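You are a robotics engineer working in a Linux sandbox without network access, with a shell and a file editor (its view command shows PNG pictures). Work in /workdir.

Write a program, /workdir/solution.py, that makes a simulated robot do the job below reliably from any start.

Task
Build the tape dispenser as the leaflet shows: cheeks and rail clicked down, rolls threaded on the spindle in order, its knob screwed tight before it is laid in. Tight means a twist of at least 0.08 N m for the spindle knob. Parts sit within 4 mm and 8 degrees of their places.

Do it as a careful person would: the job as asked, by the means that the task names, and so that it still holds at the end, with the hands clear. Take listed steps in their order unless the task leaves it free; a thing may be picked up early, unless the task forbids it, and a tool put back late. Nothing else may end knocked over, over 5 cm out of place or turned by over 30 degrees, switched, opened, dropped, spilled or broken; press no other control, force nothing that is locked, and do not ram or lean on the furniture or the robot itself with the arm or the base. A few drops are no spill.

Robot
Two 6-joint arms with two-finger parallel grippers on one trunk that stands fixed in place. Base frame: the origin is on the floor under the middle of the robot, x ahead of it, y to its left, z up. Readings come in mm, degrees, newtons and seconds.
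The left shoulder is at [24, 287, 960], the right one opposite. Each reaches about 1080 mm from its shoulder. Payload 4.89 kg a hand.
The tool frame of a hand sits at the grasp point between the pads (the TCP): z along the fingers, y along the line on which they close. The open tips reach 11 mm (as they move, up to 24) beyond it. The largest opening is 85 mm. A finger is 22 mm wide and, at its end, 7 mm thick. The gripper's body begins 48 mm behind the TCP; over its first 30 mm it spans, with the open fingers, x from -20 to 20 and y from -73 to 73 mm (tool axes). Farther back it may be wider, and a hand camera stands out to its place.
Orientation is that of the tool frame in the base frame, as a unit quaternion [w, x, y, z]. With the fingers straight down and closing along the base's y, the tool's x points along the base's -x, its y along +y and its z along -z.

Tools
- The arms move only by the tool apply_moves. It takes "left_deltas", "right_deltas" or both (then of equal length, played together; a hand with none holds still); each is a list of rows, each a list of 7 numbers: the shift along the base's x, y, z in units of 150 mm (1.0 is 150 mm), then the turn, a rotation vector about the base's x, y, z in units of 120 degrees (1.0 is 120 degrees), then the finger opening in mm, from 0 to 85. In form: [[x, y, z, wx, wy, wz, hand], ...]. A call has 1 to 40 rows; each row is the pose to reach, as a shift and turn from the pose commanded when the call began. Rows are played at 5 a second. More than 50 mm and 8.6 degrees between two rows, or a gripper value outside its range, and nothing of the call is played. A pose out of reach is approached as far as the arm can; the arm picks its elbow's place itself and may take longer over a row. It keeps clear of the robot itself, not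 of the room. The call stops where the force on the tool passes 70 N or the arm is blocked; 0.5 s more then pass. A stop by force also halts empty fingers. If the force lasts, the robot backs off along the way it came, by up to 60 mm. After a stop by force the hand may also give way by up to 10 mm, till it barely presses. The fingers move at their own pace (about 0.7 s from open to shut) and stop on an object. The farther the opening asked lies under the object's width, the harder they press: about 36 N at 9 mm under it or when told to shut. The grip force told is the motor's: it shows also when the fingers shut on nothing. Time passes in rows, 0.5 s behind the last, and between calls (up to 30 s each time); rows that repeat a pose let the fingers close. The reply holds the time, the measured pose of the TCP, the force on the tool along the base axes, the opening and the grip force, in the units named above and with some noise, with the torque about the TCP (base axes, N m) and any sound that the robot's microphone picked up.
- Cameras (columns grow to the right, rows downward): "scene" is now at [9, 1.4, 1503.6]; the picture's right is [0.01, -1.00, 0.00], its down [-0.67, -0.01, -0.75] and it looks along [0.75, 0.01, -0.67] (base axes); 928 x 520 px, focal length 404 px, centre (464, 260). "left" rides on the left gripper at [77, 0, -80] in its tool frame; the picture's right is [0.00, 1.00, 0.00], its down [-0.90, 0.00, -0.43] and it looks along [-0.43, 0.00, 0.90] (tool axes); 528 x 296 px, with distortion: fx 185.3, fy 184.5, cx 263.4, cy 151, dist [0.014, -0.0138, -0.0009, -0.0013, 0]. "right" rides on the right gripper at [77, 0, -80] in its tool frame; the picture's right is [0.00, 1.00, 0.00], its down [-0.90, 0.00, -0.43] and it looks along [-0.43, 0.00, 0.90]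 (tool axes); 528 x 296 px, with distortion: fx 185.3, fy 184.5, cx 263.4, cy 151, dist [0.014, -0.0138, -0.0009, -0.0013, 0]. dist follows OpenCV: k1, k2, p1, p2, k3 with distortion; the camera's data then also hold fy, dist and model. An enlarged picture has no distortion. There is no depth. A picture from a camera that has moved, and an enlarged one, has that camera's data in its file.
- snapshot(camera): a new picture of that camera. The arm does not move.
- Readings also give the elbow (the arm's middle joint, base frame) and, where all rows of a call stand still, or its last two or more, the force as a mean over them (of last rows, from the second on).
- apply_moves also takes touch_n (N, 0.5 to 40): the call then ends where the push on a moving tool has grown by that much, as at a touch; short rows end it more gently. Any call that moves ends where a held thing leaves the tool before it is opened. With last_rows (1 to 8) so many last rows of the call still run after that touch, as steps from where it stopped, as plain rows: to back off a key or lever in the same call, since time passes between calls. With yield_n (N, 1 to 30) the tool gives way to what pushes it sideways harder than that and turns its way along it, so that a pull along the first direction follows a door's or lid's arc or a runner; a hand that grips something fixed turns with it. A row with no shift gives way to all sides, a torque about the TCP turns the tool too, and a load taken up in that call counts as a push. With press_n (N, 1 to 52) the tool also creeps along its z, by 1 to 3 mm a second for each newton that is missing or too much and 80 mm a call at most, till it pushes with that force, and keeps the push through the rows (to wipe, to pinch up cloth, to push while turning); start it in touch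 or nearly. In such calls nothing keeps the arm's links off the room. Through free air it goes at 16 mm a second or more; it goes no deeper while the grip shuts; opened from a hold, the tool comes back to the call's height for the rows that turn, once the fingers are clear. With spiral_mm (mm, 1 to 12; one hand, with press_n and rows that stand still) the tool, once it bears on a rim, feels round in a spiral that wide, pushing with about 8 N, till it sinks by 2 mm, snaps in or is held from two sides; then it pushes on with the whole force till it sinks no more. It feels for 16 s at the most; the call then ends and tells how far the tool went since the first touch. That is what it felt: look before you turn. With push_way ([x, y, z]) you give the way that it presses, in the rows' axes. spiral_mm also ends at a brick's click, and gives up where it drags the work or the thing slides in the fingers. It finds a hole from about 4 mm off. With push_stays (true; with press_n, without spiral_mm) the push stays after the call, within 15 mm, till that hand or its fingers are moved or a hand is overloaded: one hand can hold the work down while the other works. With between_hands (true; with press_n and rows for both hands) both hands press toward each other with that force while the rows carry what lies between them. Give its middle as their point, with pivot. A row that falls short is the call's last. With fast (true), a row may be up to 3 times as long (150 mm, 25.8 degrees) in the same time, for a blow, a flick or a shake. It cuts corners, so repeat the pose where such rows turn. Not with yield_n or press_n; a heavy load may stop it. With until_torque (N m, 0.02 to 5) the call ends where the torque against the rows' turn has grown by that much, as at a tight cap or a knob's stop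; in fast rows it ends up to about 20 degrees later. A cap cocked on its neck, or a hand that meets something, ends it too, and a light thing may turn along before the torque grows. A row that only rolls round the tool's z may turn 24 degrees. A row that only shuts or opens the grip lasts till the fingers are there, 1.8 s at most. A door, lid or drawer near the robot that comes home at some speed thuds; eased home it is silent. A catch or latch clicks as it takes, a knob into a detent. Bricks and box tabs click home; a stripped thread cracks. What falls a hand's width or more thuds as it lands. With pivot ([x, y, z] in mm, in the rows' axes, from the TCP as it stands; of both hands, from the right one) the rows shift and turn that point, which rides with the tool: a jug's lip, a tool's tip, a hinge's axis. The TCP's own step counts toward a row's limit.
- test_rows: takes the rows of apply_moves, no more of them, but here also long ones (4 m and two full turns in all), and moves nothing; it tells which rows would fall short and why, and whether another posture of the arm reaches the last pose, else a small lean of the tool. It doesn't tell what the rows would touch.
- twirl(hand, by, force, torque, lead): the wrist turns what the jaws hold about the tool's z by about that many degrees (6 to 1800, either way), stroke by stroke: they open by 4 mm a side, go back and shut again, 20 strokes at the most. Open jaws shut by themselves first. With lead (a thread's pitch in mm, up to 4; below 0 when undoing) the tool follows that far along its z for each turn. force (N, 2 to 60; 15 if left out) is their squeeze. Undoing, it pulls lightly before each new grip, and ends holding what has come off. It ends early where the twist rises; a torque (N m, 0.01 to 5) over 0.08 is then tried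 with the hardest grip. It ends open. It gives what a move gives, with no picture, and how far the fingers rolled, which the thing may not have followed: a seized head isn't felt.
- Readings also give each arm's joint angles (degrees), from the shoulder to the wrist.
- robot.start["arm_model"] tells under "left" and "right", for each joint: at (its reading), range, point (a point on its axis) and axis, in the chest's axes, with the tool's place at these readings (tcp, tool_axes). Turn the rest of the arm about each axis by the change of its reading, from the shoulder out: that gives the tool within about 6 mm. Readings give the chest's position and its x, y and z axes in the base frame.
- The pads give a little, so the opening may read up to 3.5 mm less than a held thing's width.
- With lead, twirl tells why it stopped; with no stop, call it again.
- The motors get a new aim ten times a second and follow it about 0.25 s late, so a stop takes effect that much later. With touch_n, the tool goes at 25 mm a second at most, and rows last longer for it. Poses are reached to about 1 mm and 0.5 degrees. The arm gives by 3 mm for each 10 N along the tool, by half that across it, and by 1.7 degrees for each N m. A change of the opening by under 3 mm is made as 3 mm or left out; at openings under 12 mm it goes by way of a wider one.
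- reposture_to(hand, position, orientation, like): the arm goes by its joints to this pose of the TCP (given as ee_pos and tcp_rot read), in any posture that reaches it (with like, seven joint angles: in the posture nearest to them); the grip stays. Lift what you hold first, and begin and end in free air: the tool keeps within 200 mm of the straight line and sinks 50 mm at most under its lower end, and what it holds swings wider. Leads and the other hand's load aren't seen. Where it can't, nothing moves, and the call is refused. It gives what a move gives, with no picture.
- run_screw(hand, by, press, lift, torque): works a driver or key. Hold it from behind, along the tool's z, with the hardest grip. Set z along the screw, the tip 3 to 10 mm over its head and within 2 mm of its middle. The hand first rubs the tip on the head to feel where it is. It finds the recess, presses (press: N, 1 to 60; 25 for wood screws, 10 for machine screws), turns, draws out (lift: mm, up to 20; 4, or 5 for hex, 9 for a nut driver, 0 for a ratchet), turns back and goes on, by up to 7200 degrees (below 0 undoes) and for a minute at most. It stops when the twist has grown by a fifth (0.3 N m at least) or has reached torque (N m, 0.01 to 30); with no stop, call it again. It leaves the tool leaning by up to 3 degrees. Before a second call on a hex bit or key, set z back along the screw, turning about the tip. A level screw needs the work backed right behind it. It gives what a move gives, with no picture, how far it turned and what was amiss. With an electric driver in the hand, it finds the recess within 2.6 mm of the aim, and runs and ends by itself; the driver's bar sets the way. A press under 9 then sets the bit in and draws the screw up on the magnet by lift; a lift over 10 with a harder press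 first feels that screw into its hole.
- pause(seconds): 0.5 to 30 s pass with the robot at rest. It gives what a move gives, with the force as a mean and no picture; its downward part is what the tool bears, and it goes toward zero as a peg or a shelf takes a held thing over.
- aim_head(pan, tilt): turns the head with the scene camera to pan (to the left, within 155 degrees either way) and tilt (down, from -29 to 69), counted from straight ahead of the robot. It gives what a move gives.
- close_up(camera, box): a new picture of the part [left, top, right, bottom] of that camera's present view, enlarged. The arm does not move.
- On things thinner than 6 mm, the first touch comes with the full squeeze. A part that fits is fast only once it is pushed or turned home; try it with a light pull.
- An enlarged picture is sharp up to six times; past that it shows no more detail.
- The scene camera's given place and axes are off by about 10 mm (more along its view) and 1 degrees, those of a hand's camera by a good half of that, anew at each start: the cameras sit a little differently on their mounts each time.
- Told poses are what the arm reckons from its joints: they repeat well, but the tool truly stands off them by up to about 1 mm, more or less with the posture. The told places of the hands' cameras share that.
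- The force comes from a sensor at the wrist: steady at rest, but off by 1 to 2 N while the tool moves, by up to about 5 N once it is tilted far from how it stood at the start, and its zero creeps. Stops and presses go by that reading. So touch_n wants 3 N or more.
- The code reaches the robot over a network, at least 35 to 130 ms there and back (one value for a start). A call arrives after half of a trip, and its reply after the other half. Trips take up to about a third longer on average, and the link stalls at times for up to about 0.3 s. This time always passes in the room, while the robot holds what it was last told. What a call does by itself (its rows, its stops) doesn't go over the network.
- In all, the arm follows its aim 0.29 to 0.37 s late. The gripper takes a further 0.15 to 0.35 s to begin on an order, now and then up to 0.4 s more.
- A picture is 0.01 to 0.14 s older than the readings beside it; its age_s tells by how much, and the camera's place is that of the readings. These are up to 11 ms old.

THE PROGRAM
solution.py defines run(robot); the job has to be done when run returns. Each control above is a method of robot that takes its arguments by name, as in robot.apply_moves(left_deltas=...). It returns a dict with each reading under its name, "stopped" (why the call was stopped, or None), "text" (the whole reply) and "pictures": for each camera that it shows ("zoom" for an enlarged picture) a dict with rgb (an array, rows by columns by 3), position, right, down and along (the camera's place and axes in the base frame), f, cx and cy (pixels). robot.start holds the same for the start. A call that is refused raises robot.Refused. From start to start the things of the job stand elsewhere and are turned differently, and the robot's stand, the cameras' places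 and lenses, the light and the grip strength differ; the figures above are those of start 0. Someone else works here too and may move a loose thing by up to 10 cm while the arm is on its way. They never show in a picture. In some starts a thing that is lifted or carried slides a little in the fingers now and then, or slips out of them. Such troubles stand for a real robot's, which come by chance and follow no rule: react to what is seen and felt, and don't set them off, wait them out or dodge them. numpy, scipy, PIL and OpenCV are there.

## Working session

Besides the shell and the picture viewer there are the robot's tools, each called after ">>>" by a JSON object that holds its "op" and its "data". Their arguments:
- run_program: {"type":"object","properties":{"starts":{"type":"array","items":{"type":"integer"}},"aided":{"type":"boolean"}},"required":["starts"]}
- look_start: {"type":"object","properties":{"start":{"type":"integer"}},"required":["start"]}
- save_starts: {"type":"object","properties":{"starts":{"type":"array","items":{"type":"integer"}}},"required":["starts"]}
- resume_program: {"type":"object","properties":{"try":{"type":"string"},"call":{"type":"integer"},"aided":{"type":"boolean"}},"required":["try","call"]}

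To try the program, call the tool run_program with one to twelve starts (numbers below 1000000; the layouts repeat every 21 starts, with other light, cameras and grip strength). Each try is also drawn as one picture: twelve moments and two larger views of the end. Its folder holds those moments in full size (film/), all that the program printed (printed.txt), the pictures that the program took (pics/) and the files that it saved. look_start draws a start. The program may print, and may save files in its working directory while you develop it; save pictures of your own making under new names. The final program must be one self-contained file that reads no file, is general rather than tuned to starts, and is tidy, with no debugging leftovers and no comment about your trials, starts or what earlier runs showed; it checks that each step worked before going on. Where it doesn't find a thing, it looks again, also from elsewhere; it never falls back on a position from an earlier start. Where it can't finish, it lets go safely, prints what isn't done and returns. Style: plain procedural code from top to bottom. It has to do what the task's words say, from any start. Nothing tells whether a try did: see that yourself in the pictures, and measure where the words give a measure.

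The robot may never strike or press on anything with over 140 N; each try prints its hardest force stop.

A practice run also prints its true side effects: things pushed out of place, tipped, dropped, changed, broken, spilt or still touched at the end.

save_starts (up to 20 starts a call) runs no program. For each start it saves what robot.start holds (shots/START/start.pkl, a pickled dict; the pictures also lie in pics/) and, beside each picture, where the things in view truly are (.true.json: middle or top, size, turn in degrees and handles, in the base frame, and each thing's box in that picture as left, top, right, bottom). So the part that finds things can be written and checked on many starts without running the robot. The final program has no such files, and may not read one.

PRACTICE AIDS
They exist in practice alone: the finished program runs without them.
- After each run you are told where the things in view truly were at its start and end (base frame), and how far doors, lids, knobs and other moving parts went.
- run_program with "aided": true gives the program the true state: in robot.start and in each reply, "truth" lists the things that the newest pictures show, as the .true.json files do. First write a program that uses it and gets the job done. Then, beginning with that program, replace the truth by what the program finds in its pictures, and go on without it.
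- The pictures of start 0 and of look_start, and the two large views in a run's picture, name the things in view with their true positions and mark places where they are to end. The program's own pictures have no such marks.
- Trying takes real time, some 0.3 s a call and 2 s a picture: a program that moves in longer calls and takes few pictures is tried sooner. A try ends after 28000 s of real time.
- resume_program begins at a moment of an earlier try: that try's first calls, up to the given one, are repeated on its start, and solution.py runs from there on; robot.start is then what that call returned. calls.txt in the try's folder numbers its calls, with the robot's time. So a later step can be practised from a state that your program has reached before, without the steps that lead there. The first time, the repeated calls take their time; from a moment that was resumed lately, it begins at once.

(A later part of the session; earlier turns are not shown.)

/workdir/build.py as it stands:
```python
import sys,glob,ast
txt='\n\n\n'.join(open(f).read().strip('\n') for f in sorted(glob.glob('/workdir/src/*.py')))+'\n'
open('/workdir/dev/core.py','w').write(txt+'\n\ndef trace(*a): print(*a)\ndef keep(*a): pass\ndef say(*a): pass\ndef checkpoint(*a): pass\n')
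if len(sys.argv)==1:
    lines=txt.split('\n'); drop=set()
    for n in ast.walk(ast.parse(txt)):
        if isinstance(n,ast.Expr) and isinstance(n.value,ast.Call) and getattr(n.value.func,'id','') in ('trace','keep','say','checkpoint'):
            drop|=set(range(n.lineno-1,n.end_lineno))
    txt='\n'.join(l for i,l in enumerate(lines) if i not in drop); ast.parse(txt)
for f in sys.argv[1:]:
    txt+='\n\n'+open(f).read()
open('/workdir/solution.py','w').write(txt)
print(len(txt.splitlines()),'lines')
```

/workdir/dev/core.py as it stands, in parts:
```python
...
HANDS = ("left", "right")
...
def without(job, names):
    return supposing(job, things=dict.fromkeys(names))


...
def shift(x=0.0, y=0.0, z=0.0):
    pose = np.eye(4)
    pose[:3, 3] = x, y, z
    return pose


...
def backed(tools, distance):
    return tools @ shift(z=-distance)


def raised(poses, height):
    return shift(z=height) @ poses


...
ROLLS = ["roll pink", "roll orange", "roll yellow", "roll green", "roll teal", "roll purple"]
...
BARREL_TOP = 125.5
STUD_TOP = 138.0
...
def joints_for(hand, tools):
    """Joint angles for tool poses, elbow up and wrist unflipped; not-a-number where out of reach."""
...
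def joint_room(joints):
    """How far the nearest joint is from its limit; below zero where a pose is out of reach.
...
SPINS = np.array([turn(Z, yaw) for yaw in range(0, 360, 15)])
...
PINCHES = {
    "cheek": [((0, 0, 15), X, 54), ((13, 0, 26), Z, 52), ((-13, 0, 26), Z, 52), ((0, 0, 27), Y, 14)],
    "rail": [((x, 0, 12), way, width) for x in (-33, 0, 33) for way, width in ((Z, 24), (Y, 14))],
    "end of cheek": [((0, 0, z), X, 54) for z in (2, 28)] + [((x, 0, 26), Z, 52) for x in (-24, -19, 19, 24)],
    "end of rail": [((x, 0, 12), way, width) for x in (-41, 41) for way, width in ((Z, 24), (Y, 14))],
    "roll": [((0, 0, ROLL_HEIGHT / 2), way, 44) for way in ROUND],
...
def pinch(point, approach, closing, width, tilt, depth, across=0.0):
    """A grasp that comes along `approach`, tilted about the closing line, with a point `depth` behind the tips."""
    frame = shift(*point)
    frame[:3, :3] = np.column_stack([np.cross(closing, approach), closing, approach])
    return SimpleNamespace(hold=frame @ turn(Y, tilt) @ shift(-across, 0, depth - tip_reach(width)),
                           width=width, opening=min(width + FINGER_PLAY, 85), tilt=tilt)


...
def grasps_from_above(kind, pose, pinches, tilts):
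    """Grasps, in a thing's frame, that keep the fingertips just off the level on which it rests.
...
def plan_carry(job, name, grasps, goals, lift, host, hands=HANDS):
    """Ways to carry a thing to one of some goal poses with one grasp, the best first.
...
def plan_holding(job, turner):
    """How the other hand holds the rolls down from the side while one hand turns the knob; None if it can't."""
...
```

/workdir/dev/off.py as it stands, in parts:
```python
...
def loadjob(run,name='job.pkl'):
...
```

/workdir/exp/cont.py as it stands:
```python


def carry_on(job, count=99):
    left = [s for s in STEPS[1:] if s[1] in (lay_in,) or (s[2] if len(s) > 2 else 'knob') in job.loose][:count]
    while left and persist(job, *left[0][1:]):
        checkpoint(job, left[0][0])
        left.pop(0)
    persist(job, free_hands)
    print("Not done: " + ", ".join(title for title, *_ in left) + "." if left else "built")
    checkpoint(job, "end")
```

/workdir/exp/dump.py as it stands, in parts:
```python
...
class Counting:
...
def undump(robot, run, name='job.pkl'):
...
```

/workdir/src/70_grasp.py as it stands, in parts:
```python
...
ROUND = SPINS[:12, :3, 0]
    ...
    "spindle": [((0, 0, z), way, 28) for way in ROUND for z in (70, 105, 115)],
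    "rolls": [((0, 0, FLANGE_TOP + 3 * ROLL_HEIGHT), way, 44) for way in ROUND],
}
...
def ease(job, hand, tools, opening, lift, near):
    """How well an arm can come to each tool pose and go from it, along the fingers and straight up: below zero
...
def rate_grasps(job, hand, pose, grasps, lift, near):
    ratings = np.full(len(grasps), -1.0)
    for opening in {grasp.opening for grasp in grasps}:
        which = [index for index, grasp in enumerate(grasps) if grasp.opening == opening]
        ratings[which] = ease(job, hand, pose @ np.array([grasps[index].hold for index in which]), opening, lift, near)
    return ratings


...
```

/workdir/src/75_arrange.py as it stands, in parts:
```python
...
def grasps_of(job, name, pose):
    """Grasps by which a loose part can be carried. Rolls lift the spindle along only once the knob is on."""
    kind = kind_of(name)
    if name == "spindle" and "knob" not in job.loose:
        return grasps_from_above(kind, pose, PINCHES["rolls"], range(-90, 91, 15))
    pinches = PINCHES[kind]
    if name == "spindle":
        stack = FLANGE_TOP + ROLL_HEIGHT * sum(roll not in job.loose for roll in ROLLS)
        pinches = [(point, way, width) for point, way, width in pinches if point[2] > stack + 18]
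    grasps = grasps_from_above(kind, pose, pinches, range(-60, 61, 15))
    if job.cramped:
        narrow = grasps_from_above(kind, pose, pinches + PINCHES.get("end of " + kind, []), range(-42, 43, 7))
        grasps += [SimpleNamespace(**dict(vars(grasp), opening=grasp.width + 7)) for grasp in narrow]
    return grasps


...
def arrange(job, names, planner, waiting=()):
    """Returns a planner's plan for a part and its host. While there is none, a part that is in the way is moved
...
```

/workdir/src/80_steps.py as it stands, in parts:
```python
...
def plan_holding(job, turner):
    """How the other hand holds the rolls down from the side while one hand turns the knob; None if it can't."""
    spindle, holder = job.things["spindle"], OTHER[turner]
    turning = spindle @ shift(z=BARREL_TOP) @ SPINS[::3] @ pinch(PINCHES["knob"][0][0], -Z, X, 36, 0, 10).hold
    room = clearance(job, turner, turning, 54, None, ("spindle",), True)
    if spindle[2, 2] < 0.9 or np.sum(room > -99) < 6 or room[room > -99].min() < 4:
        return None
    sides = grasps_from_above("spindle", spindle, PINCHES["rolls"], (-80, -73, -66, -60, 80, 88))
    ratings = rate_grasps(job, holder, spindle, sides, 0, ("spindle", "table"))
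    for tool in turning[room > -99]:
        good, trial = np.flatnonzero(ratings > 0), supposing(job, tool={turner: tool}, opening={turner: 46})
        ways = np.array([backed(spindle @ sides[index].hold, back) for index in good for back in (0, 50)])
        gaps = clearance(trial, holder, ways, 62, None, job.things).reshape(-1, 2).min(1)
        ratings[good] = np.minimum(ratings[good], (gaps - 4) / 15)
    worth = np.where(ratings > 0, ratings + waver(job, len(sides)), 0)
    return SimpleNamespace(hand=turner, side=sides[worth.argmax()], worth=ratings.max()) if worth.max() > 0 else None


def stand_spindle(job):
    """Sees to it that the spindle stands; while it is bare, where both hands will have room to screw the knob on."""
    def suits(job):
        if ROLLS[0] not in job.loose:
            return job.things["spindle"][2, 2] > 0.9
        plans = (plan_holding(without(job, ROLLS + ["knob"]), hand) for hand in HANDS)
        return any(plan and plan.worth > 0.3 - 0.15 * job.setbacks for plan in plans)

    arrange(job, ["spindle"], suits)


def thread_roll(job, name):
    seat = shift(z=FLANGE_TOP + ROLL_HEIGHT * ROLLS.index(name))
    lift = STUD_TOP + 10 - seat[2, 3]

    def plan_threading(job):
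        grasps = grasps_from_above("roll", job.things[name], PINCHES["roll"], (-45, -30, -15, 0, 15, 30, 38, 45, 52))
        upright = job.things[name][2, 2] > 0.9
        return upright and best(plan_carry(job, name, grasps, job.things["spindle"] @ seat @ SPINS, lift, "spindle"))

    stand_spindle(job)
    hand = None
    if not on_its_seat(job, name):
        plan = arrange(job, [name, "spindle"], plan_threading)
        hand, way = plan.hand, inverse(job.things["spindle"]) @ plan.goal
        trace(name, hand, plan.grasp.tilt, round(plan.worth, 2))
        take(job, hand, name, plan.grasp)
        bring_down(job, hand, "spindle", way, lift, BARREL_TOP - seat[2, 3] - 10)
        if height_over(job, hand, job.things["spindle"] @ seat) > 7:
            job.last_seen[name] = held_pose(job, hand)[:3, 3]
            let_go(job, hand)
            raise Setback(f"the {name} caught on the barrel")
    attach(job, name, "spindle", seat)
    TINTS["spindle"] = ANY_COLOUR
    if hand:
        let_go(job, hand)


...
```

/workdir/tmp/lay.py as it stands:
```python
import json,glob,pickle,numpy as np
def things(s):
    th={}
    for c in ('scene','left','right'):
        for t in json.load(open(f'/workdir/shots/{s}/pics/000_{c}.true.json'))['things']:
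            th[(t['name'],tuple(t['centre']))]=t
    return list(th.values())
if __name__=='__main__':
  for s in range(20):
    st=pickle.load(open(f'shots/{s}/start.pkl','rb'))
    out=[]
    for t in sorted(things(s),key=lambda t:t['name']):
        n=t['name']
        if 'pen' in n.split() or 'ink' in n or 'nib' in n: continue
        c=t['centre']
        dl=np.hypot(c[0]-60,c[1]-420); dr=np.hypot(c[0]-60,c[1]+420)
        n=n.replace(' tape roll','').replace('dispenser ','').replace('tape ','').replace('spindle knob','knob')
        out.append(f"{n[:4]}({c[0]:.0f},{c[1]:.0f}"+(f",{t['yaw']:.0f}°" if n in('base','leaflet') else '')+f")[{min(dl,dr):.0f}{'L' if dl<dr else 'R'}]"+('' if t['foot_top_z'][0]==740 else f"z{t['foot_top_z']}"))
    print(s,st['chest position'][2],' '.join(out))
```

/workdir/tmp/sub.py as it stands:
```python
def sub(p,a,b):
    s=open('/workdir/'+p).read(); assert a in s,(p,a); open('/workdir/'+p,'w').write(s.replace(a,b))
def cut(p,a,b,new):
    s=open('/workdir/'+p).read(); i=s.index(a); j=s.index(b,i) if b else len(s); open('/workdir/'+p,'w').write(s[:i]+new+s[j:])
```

>>> {"op": "run_program", "data": {"starts": [819,815,800,803,807,811]}}

```text
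start 819: the program ran to its end; ended at 1428 s after 560 calls; force stops 0; side effects: none; picture: runs/069_start819/film.png
truly, at the start (base frame, mm): dispenser base middle [968.0, 3.0, 755.0], turned -85.0 degrees; tape spindle middle [859.0, 18.0, 809.0], turned -135.0 degrees; pink tape roll middle [912.0, -177.0, 747.0], turned 11.0 degrees; orange tape roll middle [845.0, -69.0, 747.0], turned -108.0 degrees; yellow tape roll middle [940.0, -281.0, 747.0], turned 46.0 degrees; green tape roll middle [759.0, -73.0, 747.0], turned 88.0 degrees; teal tape roll middle [731.0, -244.0, 747.0], turned 18.0 degrees; purple tape roll middle [773.0, -157.0, 747.0], turned -5.0 degrees; dispenser cheek middle [823.0, 139.0, 747.0], turned 111.0 degrees; dispenser cheek middle [770.0, 38.0, 747.0], turned -143.0 degrees; tape rail middle [966.0, 326.0, 747.0], turned 169.0 degrees; spindle knob middle [730.0, 123.0, 756.0], turned -52.0 degrees; green ink cartridge middle [755.0, 350.0, 775.0], turned 180.0 degrees; red pen barrel middle [805.0, 350.0, 805.0], turned 180.0 degrees; red ink cartridge middle [755.0, 400.0, 775.0], turned 180.0 degrees; blue pen barrel middle [805.0, 400.0, 805.0], turned 180.0 degrees
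truly, at the end (base frame, mm): dispenser base middle [929.0, 3.0, 755.0], turned -94.0 degrees; tape spindle middle [918.0, 192.0, 809.0], turned -135.0 degrees; pink tape roll middle [918.0, 191.0, 780.0], turned -4.0 degrees; orange tape roll middle [918.0, 192.0, 795.0], turned -92.0 degrees; yellow tape roll middle [919.0, 192.0, 810.0], turned 0.0 degrees; green tape roll middle [917.0, 192.0, 825.0], turned 114.0 degrees; teal tape roll middle [918.0, 192.0, 840.0], turned 54.0 degrees; purple tape roll middle [918.0, 192.0, 855.0], turned 26.0 degrees; dispenser cheek middle [944.0, 61.0, 787.0], turned 86.0 degrees; dispenser cheek middle [935.0, -57.0, 787.0], turned 86.0 degrees; tape rail middle [897.0, 6.0, 773.0], turned -94.0 degrees; spindle knob middle [777.0, -10.0, 756.0], turned -62.0 degrees
Setback: the left arm was stopped: stopped in row 15 (left hand): the held thing left the tool; the commanded pose is now the measured one.
Setback: the rail is not where it was.
Setback: there is no way to handle the knob.
Setback: there is no way to handle the knob.
Setback: there is no way to handle the knob.
Setback: there is no way to handle the knob.
Setback: there is no way to handle the knob.
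Not done: screw the knob tight, lay the spindle in.

start 815: the program ran to its end; ended at 1170 s after 395 calls; force stops 0; side effects: none; picture: runs/069_start815/film.png
truly, at the start (base frame, mm): dispenser base middle [950.0, -40.0, 755.0], turned -90.0 degrees; tape spindle middle [720.0, 10.0, 809.0], turned 49.0 degrees; pink tape roll middle [742.0, -67.0, 747.0], turned -150.0 degrees; orange tape roll middle [828.0, -170.0, 747.0], turned 134.0 degrees; yellow tape roll middle [955.0, -291.0, 747.0], turned -109.0 degrees; green tape roll middle [866.0, -67.0, 747.0], turned -85.0 degrees; teal tape roll middle [841.0, -285.0, 747.0], turned 69.0 degrees; purple tape roll middle [729.0, -253.0, 747.0], turned -87.0 degrees; dispenser cheek middle [904.0, 107.0, 747.0], turned 126.0 degrees; dispenser cheek middle [925.0, 216.0, 747.0], turned 73.0 degrees; tape rail middle [763.0, 130.0, 747.0], turned 74.0 degrees; spindle knob middle [802.0, 18.0, 756.0], turned 25.0 degrees; green ink cartridge middle [755.0, 300.0, 775.0], turned 180.0 degrees; red pen barrel middle [805.0, 300.0, 805.0], turned 180.0 degrees; red ink cartridge middle [755.0, 350.0, 775.0], turned 180.0 degrees; blue pen barrel middle [805.0, 350.0, 805.0], turned 180.0 degrees
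truly, at the end (base frame, mm): dispenser base middle [912.0, -40.0, 755.0], turned -91.0 degrees; tape spindle middle [923.0, -28.0, 797.0], turned 179.0 degrees; pink tape roll middle [923.0, 0.0, 796.0], turned -1.0 degrees; orange tape roll middle [923.0, -15.0, 796.0], turned -1.0 degrees; yellow tape roll middle [923.0, -33.0, 796.0], turned -1.0 degrees; green tape roll middle [923.0, -48.0, 796.0], turned 179.0 degrees; teal tape roll middle [923.0, -63.0, 796.0], turned 180.0 degrees; purple tape roll middle [922.0, -78.0, 796.0], turned 0.0 degrees; dispenser cheek middle [923.0, 19.0, 787.0], turned 90.0 degrees; dispenser cheek middle [922.0, -99.0, 787.0], turned 90.0 degrees; tape rail middle [879.0, -39.0, 773.0], turned 89.0 degrees; spindle knob middle [922.0, -102.0, 797.0], turned 179.0 degrees
Setback: the rail is not where it was.
The tape dispenser is built.

start 800: the program ran to its end; ended at 1041 s after 365 calls; force stops 0; side effects: none; picture: runs/069_start800/film.png
truly, at the start (base frame, mm): dispenser base middle [845.0, -63.0, 755.0], turned 82.0 degrees; tape spindle middle [746.0, -85.0, 809.0], turned 82.0 degrees; pink tape roll middle [1002.0, -243.0, 747.0], turned 35.0 degrees; orange tape roll middle [735.0, 34.0, 747.0], turned -97.0 degrees; yellow tape roll middle [854.0, -236.0, 747.0], turned 73.0 degrees; green tape roll middle [686.0, 137.0, 747.0], turned 39.0 degrees; teal tape roll middle [750.0, -229.0, 747.0], turned 14.0 degrees; purple tape roll middle [672.0, -213.0, 747.0], turned -109.0 degrees; dispenser cheek middle [1044.0, 264.0, 747.0], turned 72.0 degrees; dispenser cheek middle [733.0, 256.0, 747.0], turned -1.0 degrees; tape rail middle [868.0, 183.0, 747.0], turned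 109.0 degrees; spindle knob middle [744.0, -157.0, 756.0], turned 40.0 degrees; red pen barrel middle [755.0, 350.0, 805.0], turned 180.0 degrees; blue pen barrel middle [755.0, 400.0, 805.0], turned 180.0 degrees; green pen barrel middle [755.0, 450.0, 805.0], turned 180.0 degrees; red ink cartridge middle [705.0, 400.0, 775.0], turned 180.0 degrees
truly, at the end (base frame, mm): dispenser base middle [845.0, -63.0, 755.0], turned 81.0 degrees; tape spindle middle [834.0, -72.0, 797.0], turned 171.0 degrees; pink tape roll middle [830.0, -100.0, 796.0], turned 171.0 degrees; orange tape roll middle [832.0, -86.0, 796.0], turned -9.0 degrees; yellow tape roll middle [835.0, -68.0, 796.0], turned 171.0 degrees; green tape roll middle [838.0, -53.0, 796.0], turned 171.0 degrees; teal tape roll middle [840.0, -38.0, 796.0], turned 171.0 degrees; purple tape roll middle [842.0, -23.0, 796.0], turned -9.0 degrees; dispenser cheek middle [844.0, -3.0, 787.0], turned -98.0 degrees; dispenser cheek middle [827.0, -120.0, 787.0], turned -99.0 degrees; tape rail middle [878.0, -68.0, 773.0], turned 81.0 degrees; spindle knob middle [846.0, 0.0, 797.0], turned 171.0 degrees; green ink cartridge middle [705.0, 350.0, 775.0], turned 180.0 degrees
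The tape dispenser is built.

start 803: the program ran to its end; ended at 985 s after 347 calls; force stops 0; side effects: none; picture: runs/069_start803/film.png
truly, at the start (base frame, mm): dispenser base middle [900.0, 59.0, 755.0], turned -88.0 degrees; tape spindle middle [722.0, 214.0, 809.0], turned 133.0 degrees; pink tape roll middle [696.0, -147.0, 747.0], turned -38.0 degrees; orange tape roll middle [844.0, -224.0, 747.0], turned 104.0 degrees; yellow tape roll middle [1018.0, -258.0, 747.0], turned 66.0 degrees; green tape roll middle [759.0, 114.0, 747.0], turned 138.0 degrees; teal tape roll middle [771.0, -250.0, 747.0], turned -106.0 degrees; purple tape roll middle [925.0, -123.0, 747.0], turned 169.0 degrees; dispenser cheek middle [786.0, -82.0, 747.0], turned -82.0 degrees; dispenser cheek middle [903.0, 290.0, 747.0], turned 69.0 degrees; tape rail middle [775.0, 37.0, 747.0], turned 1.0 degrees; spindle knob middle [700.0, -24.0, 756.0], turned 76.0 degrees; red pen barrel middle [755.0, 350.0, 805.0], turned 180.0 degrees; green ink cartridge middle [705.0, 350.0, 775.0], turned 180.0 degrees; blue pen barrel middle [755.0, 400.0, 805.0], turned 180.0 degrees; red ink cartridge middle [705.0, 400.0, 775.0], turned 180.0 degrees
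truly, at the end (base frame, mm): dispenser base middle [900.0, 59.0, 755.0], turned -88.0 degrees; tape spindle middle [909.0, 70.0, 797.0], turned 3.0 degrees; pink tape roll middle [908.0, 98.0, 796.0], turned -178.0 degrees; orange tape roll middle [909.0, 83.0, 796.0], turned 2.0 degrees; yellow tape roll middle [910.0, 66.0, 796.0], turned 2.0 degrees; green tape roll middle [910.0, 51.0, 796.0], turned 2.0 degrees; teal tape roll middle [910.0, 35.0, 796.0], turned 2.0 degrees; purple tape roll middle [911.0, 20.0, 796.0], turned 2.0 degrees; dispenser cheek middle [908.0, 118.0, 787.0], turned 92.0 degrees; dispenser cheek middle [911.0, 0.0, 787.0], turned 92.0 degrees; tape rail middle [867.0, 58.0, 773.0], turned -88.0 degrees; spindle knob middle [912.0, -4.0, 797.0], turned 2.0 degrees; green ink cartridge middle [705.0, 350.0, 775.0], turned 180.0 degrees
The tape dispenser is built.

start 807: the program ran to its end; ended at 1142 s after 386 calls; force stops 0; side effects: none; picture: runs/069_start807/film.png
truly, at the start (base frame, mm): dispenser base middle [919.0, 29.0, 755.0], turned -95.0 degrees; tape spindle middle [807.0, 11.0, 809.0], turned -120.0 degrees; pink tape roll middle [686.0, -164.0, 747.0], turned 62.0 degrees; orange tape roll middle [783.0, -79.0, 747.0], turned -137.0 degrees; yellow tape roll middle [887.0, -165.0, 747.0], turned -28.0 degrees; green tape roll middle [812.0, -183.0, 747.0], turned -162.0 degrees; teal tape roll middle [674.0, 117.0, 747.0], turned 76.0 degrees; purple tape roll middle [679.0, -77.0, 747.0], turned -102.0 degrees; dispenser cheek middle [833.0, 321.0, 747.0], turned 44.0 degrees; dispenser cheek middle [765.0, 143.0, 747.0], turned -93.0 degrees; tape rail middle [877.0, 203.0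, 747.0], turned 116.0 degrees; spindle knob middle [676.0, 9.0, 756.0], turned -145.0 degrees; red pen barrel middle [755.0, 400.0, 805.0], turned 180.0 degrees; blue pen barrel middle [755.0, 450.0, 805.0], turned 180.0 degrees; green ink cartridge middle [705.0, 400.0, 775.0], turned 180.0 degrees; green pen barrel middle [755.0, 500.0, 805.0], turned 180.0 degrees
truly, at the end (base frame, mm): dispenser base middle [919.0, 29.0, 755.0], turned -95.0 degrees; tape spindle middle [929.0, 40.0, 797.0], turned -5.0 degrees; pink tape roll middle [932.0, 69.0, 797.0], turned 175.0 degrees; orange tape roll middle [931.0, 54.0, 797.0], turned -5.0 degrees; yellow tape roll middle [929.0, 37.0, 796.0], turned 175.0 degrees; green tape roll middle [928.0, 21.0, 797.0], turned -6.0 degrees; teal tape roll middle [926.0, 6.0, 796.0], turned 174.0 degrees; purple tape roll middle [925.0, -9.0, 797.0], turned -5.0 degrees; dispenser cheek middle [923.0, -30.0, 787.0], turned -95.0 degrees; dispenser cheek middle [934.0, 87.0, 787.0], turned 85.0 degrees; tape rail middle [886.0, 32.0, 773.0], turned -95.0 degrees; spindle knob middle [922.0, -33.0, 797.0], turned -5.0 degrees
Setback: the cheek one is not where it was.
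The tape dispenser is built.

start 811: the program ran to its end; ended at 1002 s after 359 calls; force stops 0; side effects: none; picture: runs/069_start811/film.png
truly, at the start (base frame, mm): dispenser base middle [636.0, 66.0, 755.0], turned 46.0 degrees; tape spindle middle [450.0, 129.0, 809.0], turned 138.0 degrees; pink tape roll middle [517.0, -110.0, 747.0], turned -50.0 degrees; orange tape roll middle [366.0, -72.0, 747.0], turned 88.0 degrees; yellow tape roll middle [408.0, -140.0, 747.0], turned 48.0 degrees; green tape roll middle [320.0, -13.0, 747.0], turned -156.0 degrees; teal tape roll middle [536.0, -228.0, 747.0], turned 60.0 degrees; purple tape roll middle [788.0, 173.0, 747.0], turned -16.0 degrees; dispenser cheek middle [470.0, 37.0, 747.0], turned -145.0 degrees; dispenser cheek middle [571.0, 223.0, 747.0], turned 127.0 degrees; tape rail middle [670.0, 236.0, 747.0], turned 45.0 degrees; spindle knob middle [441.0, -42.0, 756.0], turned -135.0 degrees; leaflet middle [768.0, -97.0, 873.0], turned -135.0 degrees; red pen barrel middle [781.0, 350.0, 805.0], turned 135.0 degrees; green ink cartridge middle [746.0, 385.0, 775.0], turned 135.0 degrees; blue pen barrel middle [817.0, 385.0, 805.0], turned 135.0 degrees
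truly, at the end (base frame, mm): dispenser base middle [636.0, 66.0, 755.0], turned 45.0 degrees; tape spindle middle [621.0, 64.0, 797.0], turned -45.0 degrees; pink tape roll middle [602.0, 44.0, 796.0], turned 135.0 degrees; orange tape roll middle [612.0, 55.0, 796.0], turned -45.0 degrees; yellow tape roll middle [624.0, 67.0, 796.0], turned 135.0 degrees; green tape roll middle [635.0, 78.0, 796.0], turned -46.0 degrees; teal tape roll middle [645.0, 89.0, 796.0], turned -45.0 degrees; purple tape roll middle [656.0, 100.0, 796.0], turned 135.0 degrees; dispenser cheek middle [671.0, 115.0, 787.0], turned -135.0 degrees; dispenser cheek middle [588.0, 31.0, 787.0], turned -135.0 degrees; tape rail middle [660.0, 43.0, 773.0], turned 45.0 degrees; spindle knob middle [673.0, 117.0, 797.0], turned 135.0 degrees
The tape dispenser is built.
```

```bash
cd /workdir && grep -v " again \| candidate \| look \| in hand \| touch \| press" runs/069_start819/trace.txt | cut -c1-190 | tail -n +14 | head -90
```

```text
25 48
26 ===== find the parts robot time 97.6 cpu 80
32 comfort 1.0
32 cheek one right -30 0.68
66 ===== click cheek one down robot time 214.8 cpu 87
70 comfort 1.0
70 cheek two left 30 -0.28
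88 Setback the left arm was stopped: stopped in row 15 (left hand): the held thing left the tool; the commanded pose is now the measured one < mount set_on_pegs bring_down hover_over travel 
99 found cheek two [897. 334. 755.] 0.23
100 comfort 1.0
100 move aside spindle left -15 [918. 192. 740.] [0. 0. 1.]
114 cheek two right -45 -0.23
138 aside [1. 1. 0.] [-1.8 -0.2 -0.4] -0.99
151 ===== click cheek two down robot time 449.1 cpu 142
155 comfort 0.51
157 holes 0.17
158 move aside rail left -15 [812.  41. 747.] [0. 1. 0.]
172 rail left 45 0.34
177 Setback the rail is not where it was < mount set_on_pegs take reach_for look_again find_in
189 found rail [720.   9. 747.] 0.46
190 comfort 0.51
192 holes 0.12
193 rail left 45 0.53
217 aside [ 0.2 -1.2  0. ] [-0.   0.4  0.3] -0.91
243 ===== click rail down robot time 685.3 cpu 179
247 comfort -0.1
247 [-0.03 -0.03 -0.38 -0.04 -0.01 -0.02  0.8   0.8   0.55 -0.06 -0.04 -0.06
  0.8   0.8   0.8 ]
247 drag base left -30 14 [[-41.0, -2.0, 0.0], [0.0, 0.0, -10.0]]
254 drawn F [4.1, -0.5, -0.7] T [-0.07, 0.07, 0.18] gap 14.1 
258 ===== have the base within reach robot time 720.5 cpu 184
261 roll pink left 45 0.59
277 ===== thread roll pink on robot time 759.4 cpu 187
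281 roll orange left -30 0.93
296 ===== thread roll orange on robot time 801.2 cpu 191
300 roll yellow right -45 0.45
316 ===== thread roll yellow on robot time 842.9 cpu 194
320 roll green left -15 0.96
335 ===== thread roll green on robot time 884.7 cpu 198
339 roll teal left 38 0.91
354 ===== thread roll teal on robot time 924.8 cpu 202
358 roll purple left -15 0.95
373 ===== thread roll purple on robot time 964.4 cpu 206
377 move aside knob left 0 [798. 171. 740.] [0. 0. 1.]
391 move aside knob left 0 [798.  91. 740.] [0. 0. 1.]
410 Setback there is no way to handle the knob < screw_knob arrange
414 move aside knob right 21 [738. 131. 740.] [0. 0. 1.]
428 move aside knob left 0 [798. 171. 740.] [0. 0. 1.]
448 Setback there is no way to handle the knob < screw_knob arrange
452 move aside knob left 0 [798.  91. 740.] [0. 0. 1.]
465 move aside knob left -30 [778.  11. 740.] [0. 0. 1.]
484 Setback there is no way to handle the knob < screw_knob arrange
488 move aside knob right 30 [778. -69. 740.] [0. 0. 1.]
501 move aside knob right 0 [ 818. -149.  740.] [0. 0. 1.]
521 Setback there is no way to handle the knob < screw_knob arrange
525 move aside knob right 14 [778. -89. 740.] [0. 0. 1.]
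539 move aside knob left 28 [778.  -9. 740.] [0. 0. 1.]
559 Setback there is no way to handle the knob < screw_knob arrange
560 ===== end robot time 1428.3 cpu 292
```

View /workdir/runs/069_start819/film.png

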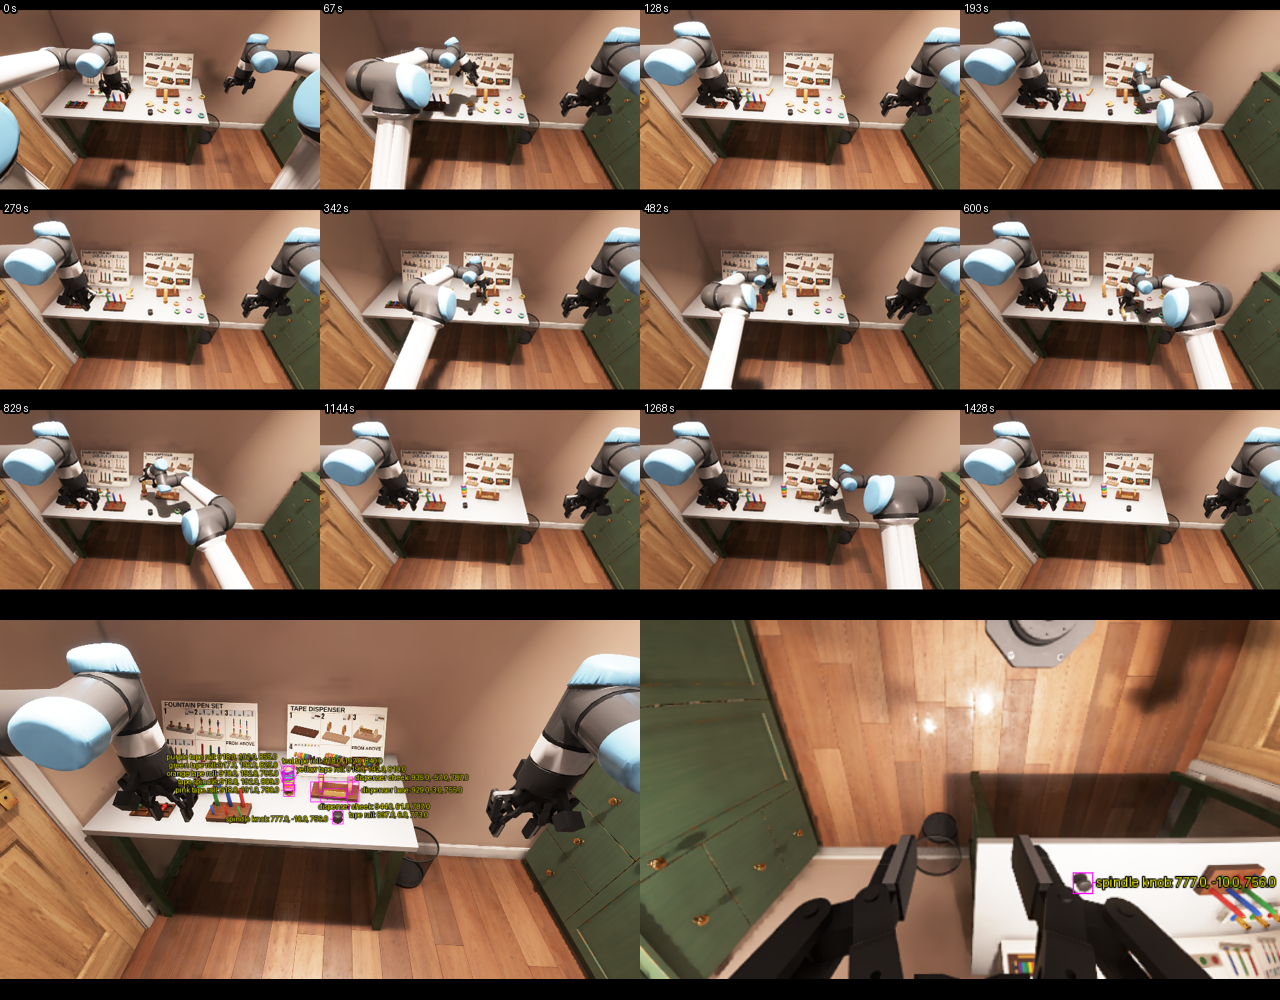

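```bash
cd /workdir && ls runs/069_start819/*.pkl | grep -v "/v0" | tr '\n' ' '; cat > tmp/t1.py <<'EOF'
import sys; sys.path.insert(0,'/workdir/dev')
from off import *
for c in ('c258.pkl','c277.pkl','c373.pkl','s410.pkl'):
    job=loadjob('069_start819',c); job.cramped=False; job.setbacks=0
    print(c, np.round(job.things['spindle'][:3,3],1), job.girth)
    for hand in HANDS:
        p=plan_holding(without(job,ROLLS+['knob']),hand)
        seats=job.things['spindle'] @ shift(z=BARREL_TOP) @ SPINS
        tops=grasps_from_above("knob", job.things["knob"], PINCHES["knob"], [0])
        carries=plan_carry(job,'knob',tops,seats,35,'spindle',[hand])
        turning = job.things['spindle'] @ shift(z=BARREL_TOP) @ SPINS[::3] @ pinch(PINCHES["knob"][0][0], -Z, X, 36, 0, 10).hold
        print(' ',hand,p and (round(p.worth,2),p.side.tilt), len(carries), np.round(joint_room(joints_for(hand,turning))), np.round(joint_room(joints_for(hand,raised(turning,35)))), np.round(joint_room(joints_for(hand,backed(turning,50)))))
EOF
python tmp/t1.py
```

```text
runs/069_start819/c151.pkl runs/069_start819/c243.pkl runs/069_start819/c258.pkl runs/069_start819/c26.pkl runs/069_start819/c277.pkl runs/069_start819/c296.pkl runs/069_start819/c316.pkl runs/069_start819/c335.pkl runs/069_start819/c354.pkl runs/069_start819/c373.pkl runs/069_start819/c66.pkl runs/069_start819/end.pkl runs/069_start819/s177.pkl runs/069_start819/s410.pkl runs/069_start819/s448.pkl runs/069_start819/s484.pkl runs/069_start819/s521.pkl runs/069_start819/s559.pkl runs/069_start819/s88.pkl c258.pkl [917.9 191.5 740. ] 0.0
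  left (np.float64(0.89), -66) 0 [ 9.  9.  9.  9.  9.  9. -4.  9.] [ 2.  2.  2.  2.  2.  2. -4.  2.] [-3. -3. -3. -3. -3. -3. -4. -3.]
  right None 0 [-99. -99. -99. -99. -99. -99. -99. -99.] [-99. -99. -99. -99. -99. -99. -99. -99.] [-99. -99. -99. -99. -99. -99. -99. -99.]
c277.pkl [917.9 194.3 740. ] 0.0
  left (np.float64(0.89), -66) 0 [10. 10. 10. 10. 10. 10. -4. 10.] [ 3.  3.  3.  3.  3.  3. -4.  3.] [-2. -2. -2. -2. -2. -2. -4. -2.]
  right None 0 [-99. -99. -99. -99. -99. -99. -99. -99.] [-99. -99. -99. -99. -99. -99. -99. -99.] [-99. -99. -99. -99. -99. -99. -99. -99.]
c373.pkl [917.6 193.2 740. ] 0.0
  left (np.float64(0.89), -66) 0 [10. 10. 10. 10. 10. 10. -4. 10.] [ 3.  3.  3.  3.  3.  3. -4.  3.] [-2. -2. -2. -2. -2. -2. -4. -2.]
  right None 0 [-99. -99. -99. -99. -99. -99. -99. -99.] [-99. -99. -99. -99. -99. -99. -99. -99.] [-99. -99. -99. -99. -99. -99. -99. -99.]
s410.pkl [917.1 193.2 740. ] 0.0
  left (np.float64(0.89), -66) 0 [10. 10. 10. 10. 10. 10. -4. 10.] [ 3.  3.  3.  3.  3.  3. -4.  3.] [-1. -1. -1. -1. -1. -1. -4. -1.]
  right None 0 [-99. -99. -99. -99. -99. -99. -99. -99.] [-99. -99. -99. -99. -99. -99. -99. -99.] [-99. -99. -99. -99. -99. -99. -99. -99.]
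```

```bash
cd /workdir && sed -n 1,100p src/20_shapes.py
```

```text
# ---------------------------------------------------------------- shapes

def prism(outline, low, high, frame=np.eye(4), plain=False):
    """An outline in x and y, drawn out along z. A plain solid lacks the thing's own colour."""
    outline = np.array(outline, float)
    return SimpleNamespace(outline=outline, round=False, frame=frame, plain=plain,
                           low=np.append(outline.min(0), low), high=np.append(outline.max(0), high))


def block(xs, ys, zs, frame=np.eye(4), plain=False):
    return prism([(xs[0], ys[0]), (xs[1], ys[0]), (xs[1], ys[1]), (xs[0], ys[1])], *zs, frame, plain)


def lathe(outline, frame=np.eye(4), plain=False):
    """An outline of (radius, height) points, turned round z."""
    outline = np.array(outline, float)
    radius, top = outline.max(0)
    return SimpleNamespace(outline=outline, round=True, frame=frame, plain=plain,
                           low=np.array([-radius, -radius, outline[:, 1].min()]),
                           high=np.array([radius, radius, top]))


def carried(solid, pose, plain=False):
    return SimpleNamespace(**dict(vars(solid), frame=pose @ solid.frame, plain=solid.plain or plain))


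ROLLS = ["roll pink", "roll orange", "roll yellow", "roll green", "roll teal", "roll purple"]
CHEEKS = ["cheek one", "cheek two"]
LEAFLETS = ["leaflet one", "leaflet two"]
PARTS = ["base", "spindle", *CHEEKS, "rail", "knob", *ROLLS]
TABLE_HEIGHT = 740.0
BASE_TOP = 20.5
PEG_HEIGHT = 10.5
PEGS = [(-59.25, -6), (-59.25, 26), (59.25, -6), (59.25, 26), (-30, -33), (30, -33)]
SEATS = {"cheek": [shift(x, 10, BASE_TOP) @ turn(Z, 90) for x in (-59.25, 59.25)],
         "rail": [shift(0, -33, BASE_TOP)]}
ROLL_HEIGHT = 15.0
FLANGE_TOP = 33.0
BARREL_TOP = 125.5
STUD_TOP = 138.0
CRADLE = shift(-79.25, 10, BASE_TOP + 36) @ turn(Y, 90)
LEAN = turn(Y, 28) @ turn(Z, -90) @ turn(X, 90)
CHEEK_SIDE = [(27, 0), (27, 30), (17, 52), (9.5, 52), (6.5, 47.3), (6.5, 30)]
SPINDLE_FOOT = [(0, 0), (18, 0), (18, 11), (5.8, 11), (5.8, 29), (19, 29), (19, FLANGE_TOP)]
KNOB_OUTLINE = [(0, 0), (19, 0), (19, 4), (5.8, 4), (5.8, 22), (18.2, 22), (18.2, 32), (0, 33)]
SHAPES = {
    "table": [block((-300, 300), (-600, 600), (-30, 0))],
    "wall": [block((300, 400), (-1500, 1500), (-100, 1500))],
    "leaflet": [block((-210, 210), (0, 297), (-2, 0), LEAN), block((0, 190), (-210, 210), (0, 2))],
    "base": [block((-95, 95), (-45, 45), (4, BASE_TOP)), block((-92, 92), (-42, 42), (0, 4), plain=True)]
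    + [lathe([(0, 0), (2.9, 0), (2.9, PEG_HEIGHT), (0, PEG_HEIGHT)], shift(*peg, BASE_TOP), True) for peg in PEGS],
    "cheek": [prism(CHEEK_SIDE + [(-x, z) for x, z in CHEEK_SIDE[::-1]], -7, 7, turn(X, 90))],
    "rail": [block((-45, 45), (-7, 7), (0, 24))],
    "roll": [lathe([(inner, 0), (outer, 0), (outer, ROLL_HEIGHT), (inner, ROLL_HEIGHT)], plain=inner < 15)
             for inner, outer in ((14.8, 16.2), (16.2, 22))],
    "spindle": [lathe(SPINDLE_FOOT + [(14.1, FLANGE_TOP), (14.1, 122.3), (12, BARREL_TOP), (0, BARREL_TOP)]),
                lathe([(0, BARREL_TOP), (2.8, BARREL_TOP), (2.8, STUD_TOP - 1), (0, STUD_TOP)], plain=True)],
    "knob": [lathe(KNOB_OUTLINE)],
}
FURNITURE = {"table": np.eye(4), "wall": np.eye(4), LEAFLETS[0]: shift(72, 250), LEAFLETS[1]: shift(72, -300)}
SHAPES["desk"] = SHAPES["table"] + [carried(solid, FURNITURE[name]) for name in LEAFLETS for solid in SHAPES["leaflet"]]
STANDING, LYING, ON_END, UPENDED = np.eye(4), turn(X, 90), turn(Y, 90), turn(X, 180)
# the ways in which a thing can rest, each with the turn about the upright after which it looks the same
RESTS = {"base": [(STANDING, 360)],
         "cheek": [(LYING, 360), (STANDING, 180), (UPENDED, 180), (ON_END, 360)],
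         "rail": [(LYING, 180), (STANDING, 180), (ON_END, 180)],
         "roll": [(STANDING, 1), (LYING, 180)],
         "spindle": [(STANDING, 1), (LYING, 360)],
         "knob": [(STANDING, 1), (LYING, 360), (UPENDED, 1)]}


def kind_of(name):
    """Things are named by their kind and, if there are several, a second word: "roll pink"."""
    return name.split()[0]


def plainest(kind, pose):
    """Of the poses that give a part the same outline, the one nearest to how it is handed out."""
    twins = [pose, pose @ turn(Z, 180)] + ([pose @ shift(z=ROLL_HEIGHT) @ UPENDED] if kind == "roll" else [])
    return max(twins, key=lambda twin: twin[2, :3] @ RESTS[kind][0][0][2, :3])


def outline_distance(outline, points, on_axis):
    """Signed distance from flat points to a closed outline; a side on the turning axis is no surface."""
    start, side = outline, np.roll(outline, -1, 0) - outline
    dx, dy = points[:, :1] - start[:, 0], points[:, 1:] - start[:, 1]
    share = np.clip((dx * side[:, 0] + dy * side[:, 1]) / (side ** 2).sum(1), 0, 1)
    distance = np.hypot(dx - share * side[:, 0], dy - share * side[:, 1])
    if on_axis:
        distance = distance[:, (start[:, 0] > 0) | (side[:, 0] != 0)]
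    crossed = ((dy >= 0) != (dy >= side[:, 1])) & ((dx * side[:, 1] - dy * side[:, 0]) * side[:, 1] < 0)
    return np.where(crossed.sum(1) % 2, -1, 1) * distance.min(1)


def distance_to(kind, pose, points, exact_within=30.0):
    """Signed distance from points to a thing; farther off, its solids' boxes stand in for it."""
    nearest = np.full(len(points), np.inf)
    for solid in SHAPES[kind]:
        local = place(inverse(pose @ solid.frame), points)
        beyond = np.maximum(solid.low - local, local - solid.high)
```

```bash
cd /workdir/tmp && cat > p1.py <<'EOF'
from sub import *
sub('src/80_steps.py','''    if spindle[2, 2] < 0.9 or np.sum(room > -99) < 6 or room[room > -99].min() < 4:
        return None
    sides = grasps_from_above("spindle", spindle, PINCHES["rolls"], (-80, -73, -66, -60, 80, 88))
    ratings = rate_grasps(job, holder, spindle, sides, 0, ("spindle", "table"))
''','''    coming = ease(job, turner, turning, 54, 35, ("spindle", "table")).max()
    if spindle[2, 2] < 0.9 or coming <= 0 or np.sum(room > -99) < 6 or room[room > -99].min() < 4:
        return None
    sides = grasps_from_above("spindle", spindle, PINCHES["rolls"], (-80, -73, -66, -60, 80, 88))
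    ratings = np.minimum(rate_grasps(job, holder, spindle, sides, 0, ("spindle", "table")), 2 * coming)
''')
cut('src/80_steps.py','def stand_spindle(job):','def thread_roll','''def stand_spindle(job):
    """Sees to it that the spindle stands where both hands can screw the knob on; while it is bare, with some ease."""
    def suits(job):
        least = max(0.3 - 0.15 * job.setbacks, 0) if ROLLS[0] in job.loose else 0
        plans = (plan_holding(without(job, ROLLS + ["knob"]), hand) for hand in HANDS)
        return any(plan and plan.worth > least for plan in plans)

    arrange(job, ["spindle"], suits)


''')
sub('src/70_grasp.py','''    "rolls": [(''','''    "stud": [((0, 0, STUD_TOP + 3), way, 5.6) for way in ROUND],
    "rolls": [(''')
sub('src/75_arrange.py','''        pinches = [(point, way, width) for point, way, width in pinches if point[2] > stack + 18]
''','''        pinches = [(point, way, width) for point, way, width in pinches if point[2] > stack + 18] or PINCHES["stud"]
''')
EOF
python p1.py && cd /workdir && python build.py exp/dump.py && cat > tmp/t2.py <<'EOF'
import sys; sys.path.insert(0,'/workdir/dev')
from off import *
import os,re,time
seen=set()
for d in sorted(glob.glob('/workdir/runs/06[0-49]_start*'),reverse=True)+sorted(glob.glob('/workdir/runs/05[0-9]_start*'),reverse=True):
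    s=int(d.split('start')[1]); 
    if s%21 in seen: continue
    cs=sorted(glob.glob(f'{d}/c*.pkl'),key=lambda f:int(re.findall(r'c(\d+)\.pkl',f)[0]))
    if len(cs)<11: continue
    seen.add(s%21); out=[]
    for c in cs[3:]:
        job=loadjob(os.path.basename(d),os.path.basename(c)); job.cramped=False; job.setbacks=0
        if 'spindle' not in job.things or 'knob' not in job.loose: continue
        t=time.time()
        ps=[plan_holding(without(job,ROLLS+['knob']),h) for h in HANDS]
        out.append(round(float(max([p.worth for p in ps if p],default=-1)),2)); P=job.things['spindle'][:2,3]
    print(s%21,os.path.basename(d),np.round(P),out,round(time.time()-t,2))
EOF
python tmp/t2.py
```

```text
2521 lines
0 069_start819 [918. 193.] [-1.0, -1.0, -1.0, -1.0, -1.0, -1.0, -1.0, -1.0] 0.0
17 069_start815 [720.  10.] [1.0, 1.0, 1.0, 1.0, 1.0, 1.0, 1.0, 1.0] 0.25
13 069_start811 [450. 128.] [0.88, 0.88, 0.88, 0.88, 0.88, 0.88, 0.88, 0.88] 0.1
9 069_start807 [785.  39.] [1.0, 1.0, 1.0, 1.0, 1.0, 1.0, 1.0, 1.0] 0.21
5 069_start803 [723. 213.] [0.88, 0.88, 0.88, 0.88, 0.88, 0.88, 0.88, 0.88] 0.1
2 069_start800 [689. -71.] [1.0, 1.0, 1.0, 1.0, 1.0, 1.0, 1.0, 1.0] 0.27
16 064_start751 [763. 146.] [0.89, 0.89, 0.89, 0.89, 0.89, 0.89, 0.89, 0.89] 0.1
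20 062_start692 [502.  43.] [0.89, 0.89, 0.89, 0.89, 0.89, 0.89, 0.89, 0.89] 0.14
19 062_start691 [627. -69.] [1.0, 1.0, 1.0, 1.0, 1.0, 1.0, 1.0, 1.0] 0.22
18 062_start690 [608. 163.] [0.36, 0.39, 0.4, 0.39, 0.43, 0.43, 0.4, 0.41] 0.07
15 062_start687 [811. 258.] [0.88, 0.88, 0.88, 0.88, 0.88, 0.88, 0.88, 0.88] 0.08
14 062_start686 [728. 104.] [1.0, 1.0, 1.0, 1.0, 1.0, 1.0, 1.0, 1.0] 0.25
12 061_start684 [794.  35.] [0.89, 0.89, 0.89, 0.89, 0.89, 0.89, 0.89, 0.89] 0.2
11 061_start683 [ 775. -111.] [0.88, 0.88, 0.88, 0.88, 0.88, 0.88, 0.88, 0.88] 0.08
8 061_start680 [ 680. -279.] [0.45, 0.45, 0.45, 0.44, 0.44, 0.44, 0.44, 0.45] 0.07
4 061_start676 [832. 277.] [0.81, 0.81, 0.8, 0.79, 0.77, 0.78, 0.77, 0.77] 0.07
10 060_start661 [ 702. -242.] [0.88, 0.88, 0.88, 0.88, 0.88, 0.88, 0.88, 0.88] 0.09
7 060_start658 [ 782. -302.] [0.79, 0.79, 0.79, 0.77, 0.79, 0.79, 0.8, 0.8] 0.07
6 060_start657 [502. 172.] [-1.0, -1.0, 0.63, 0.59, 0.6, 0.6, 0.64, 0.63] 0.09
3 060_start654 [646. 141.] [0.88, 0.88, 0.88, 0.88, 0.88, 0.88, 0.88, 0.88] 0.09
1 060_start652 [669. 133.] [1.0, 1.0, 1.0, 1.0, 1.0, 1.0, 1.0, 1.0] 0.11
```

```bash
cd /workdir && cat > exp/e.py <<'EOF'
def run(robot):
    job = undump(Counting(robot), '069_start819', 'c373.pkl')
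    carry_on(job)
EOF
python build.py exp/dump.py exp/cont.py exp/e.py
```

```text
2538 lines
```

>>> {"op": "resume_program", "data": {"try": "069_start819", "call": 373}}

```text
start 819: the program ran to its end; ended at 1365 s after 102 calls; force stops 0; side effects: none; picture: runs/070_start819/film.png
truly, at the start (base frame, mm): dispenser base middle [968.0, 3.0, 755.0], turned -85.0 degrees; tape spindle middle [859.0, 18.0, 809.0], turned -135.0 degrees; pink tape roll middle [912.0, -177.0, 747.0], turned 11.0 degrees; orange tape roll middle [845.0, -69.0, 747.0], turned -108.0 degrees; yellow tape roll middle [940.0, -281.0, 747.0], turned 46.0 degrees; green tape roll middle [759.0, -73.0, 747.0], turned 88.0 degrees; teal tape roll middle [731.0, -244.0, 747.0], turned 18.0 degrees; purple tape roll middle [773.0, -157.0, 747.0], turned -5.0 degrees; dispenser cheek middle [823.0, 139.0, 747.0], turned 111.0 degrees; dispenser cheek middle [770.0, 38.0, 747.0], turned -143.0 degrees; tape rail middle [966.0, 326.0, 747.0], turned 169.0 degrees; spindle knob middle [730.0, 123.0, 756.0], turned -52.0 degrees; green ink cartridge middle [755.0, 350.0, 775.0], turned 180.0 degrees; red pen barrel middle [805.0, 350.0, 805.0], turned 180.0 degrees; red ink cartridge middle [755.0, 400.0, 775.0], turned 180.0 degrees; blue pen barrel middle [805.0, 400.0, 805.0], turned 180.0 degrees
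truly, at the end (base frame, mm): dispenser base middle [929.0, 3.0, 755.0], turned -94.0 degrees; tape spindle middle [941.0, 14.0, 797.0], turned 176.0 degrees; pink tape roll middle [943.0, 42.0, 796.0], turned -4.0 degrees; orange tape roll middle [942.0, 27.0, 796.0], turned 176.0 degrees; yellow tape roll middle [940.0, 10.0, 796.0], turned -4.0 degrees; green tape roll middle [939.0, -5.0, 796.0], turned -4.0 degrees; teal tape roll middle [938.0, -21.0, 796.0], turned -4.0 degrees; purple tape roll middle [937.0, -36.0, 796.0], turned -4.0 degrees; dispenser cheek middle [944.0, 61.0, 787.0], turned 86.0 degrees; dispenser cheek middle [935.0, -57.0, 787.0], turned 86.0 degrees; tape rail middle [897.0, 6.0, 773.0], turned -94.0 degrees; spindle knob middle [935.0, -60.0, 797.0], turned -4.0 degrees
built
```

```bash
cd /workdir; grep -v " again \| candidate " runs/070_start819/trace.txt | cut -c1-190 | head -70
```

```text
377 comfort 0.76
377 ===== have the base within reach robot time 968.9 cpu 2
380 move aside spindle left -15 [918. 232. 740.] [0. 0. 1.]
383 look spindle [ 0.4 -0. ] [0.73 0.8 ]
385 look spindle [-0.2  0.1] [0.69 0.8 ]
389 in hand spindle left 0.58 5.6 [ 0.   0.   0.  -0.1]
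391 touch True -0.3
394 knob left -66 0.25
397 look knob [1.  0.6] [0.76 0.8 ]
399 look knob [0.4 0.5] [0.67 0.8 ]
405 look spindle [-1.4 -0.3] [0.01 0.8 ]
407 look spindle [-1.7 -0.1] [0.03 0.8 ]
410 press 21 F [-4.7, 0.4, 21.5] T [-0.05, 0.07, -0.36] gap 43.2 
412 in hand knob left 0.58 35.5 [ 0.1 -0.2 -0.1  0.1]
413 look spindle [-0.1  1.5] [0.75 0.8 ]
417 touch True 6.8
418 twirl F [0.5, 0.5, 0.2] T [-0.11, 0.03, 0.05] gap 52.0 fingers rolled: 1050.0 strokes: 7
419 twirl F [1.0, 0.2, 0.0] T [-0.04, 0.11, 0.05] gap 52.0 fingers rolled: 900.0 strokes: 6
420 twirl F [0.9, 0.2, -0.2] T [-0.06, 0.07, 0.05] gap 52.0 fingers rolled: 207.0 strokes: 4 stopped: the twist at the wrist rose to the torque asked for
428 ===== screw the knob tight robot time 1241.4 cpu 15
433 cradle [[36.5, -39.2, -167.1], [-82.0, -39.2, -285.6]]
433 comfort 0.76
433 move aside spindle left 30 [ 738. -149.  740.] [0. 0. 1.]
436 look spindle [-0.3  0.8] [0.8 0.8]
438 look spindle [ 0.5 -0.1] [0.79 0.8 ]
442 in hand spindle left 0.61 43.2 [-0.1 -0.   0.1 -0.2]
444 touch True 0.1
447 lay in right -45 0.6
449 look spindle [1.  0.5] [0.14 0.8 ]
451 look spindle [0.8 0.1] [0.01 0.8 ]
455 in hand spindle right 0.55 44.0 [-0.8 -0.1  0.9  0. ]
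456 look base [ 0.1 -1.2] [0.76 0.8 ]
460 in hand spindle left 0.48 44.0 [-0.3 -1.1  3.   0.1]
460 aside [-0.   0.7  0. ] [ 0.1  1.1 -2.1] 0.98
464 touch True -1.8
466 touch True 0.1
471 look base [-0.  -0.2] [0.78 0.8 ]
474 look spindle [-1.3  1.5] [0.5 0.8]
474 cradle [[-0.0, -0.5, -1.3], [-0.0, -0.6, -1.3]]
474 ===== lay the spindle in robot time 1362.1 cpu 37
475 ===== end robot time 1365.4 cpu 37
```

```bash
cd /workdir && python build.py exp/dump.py
```

```text
2521 lines
```

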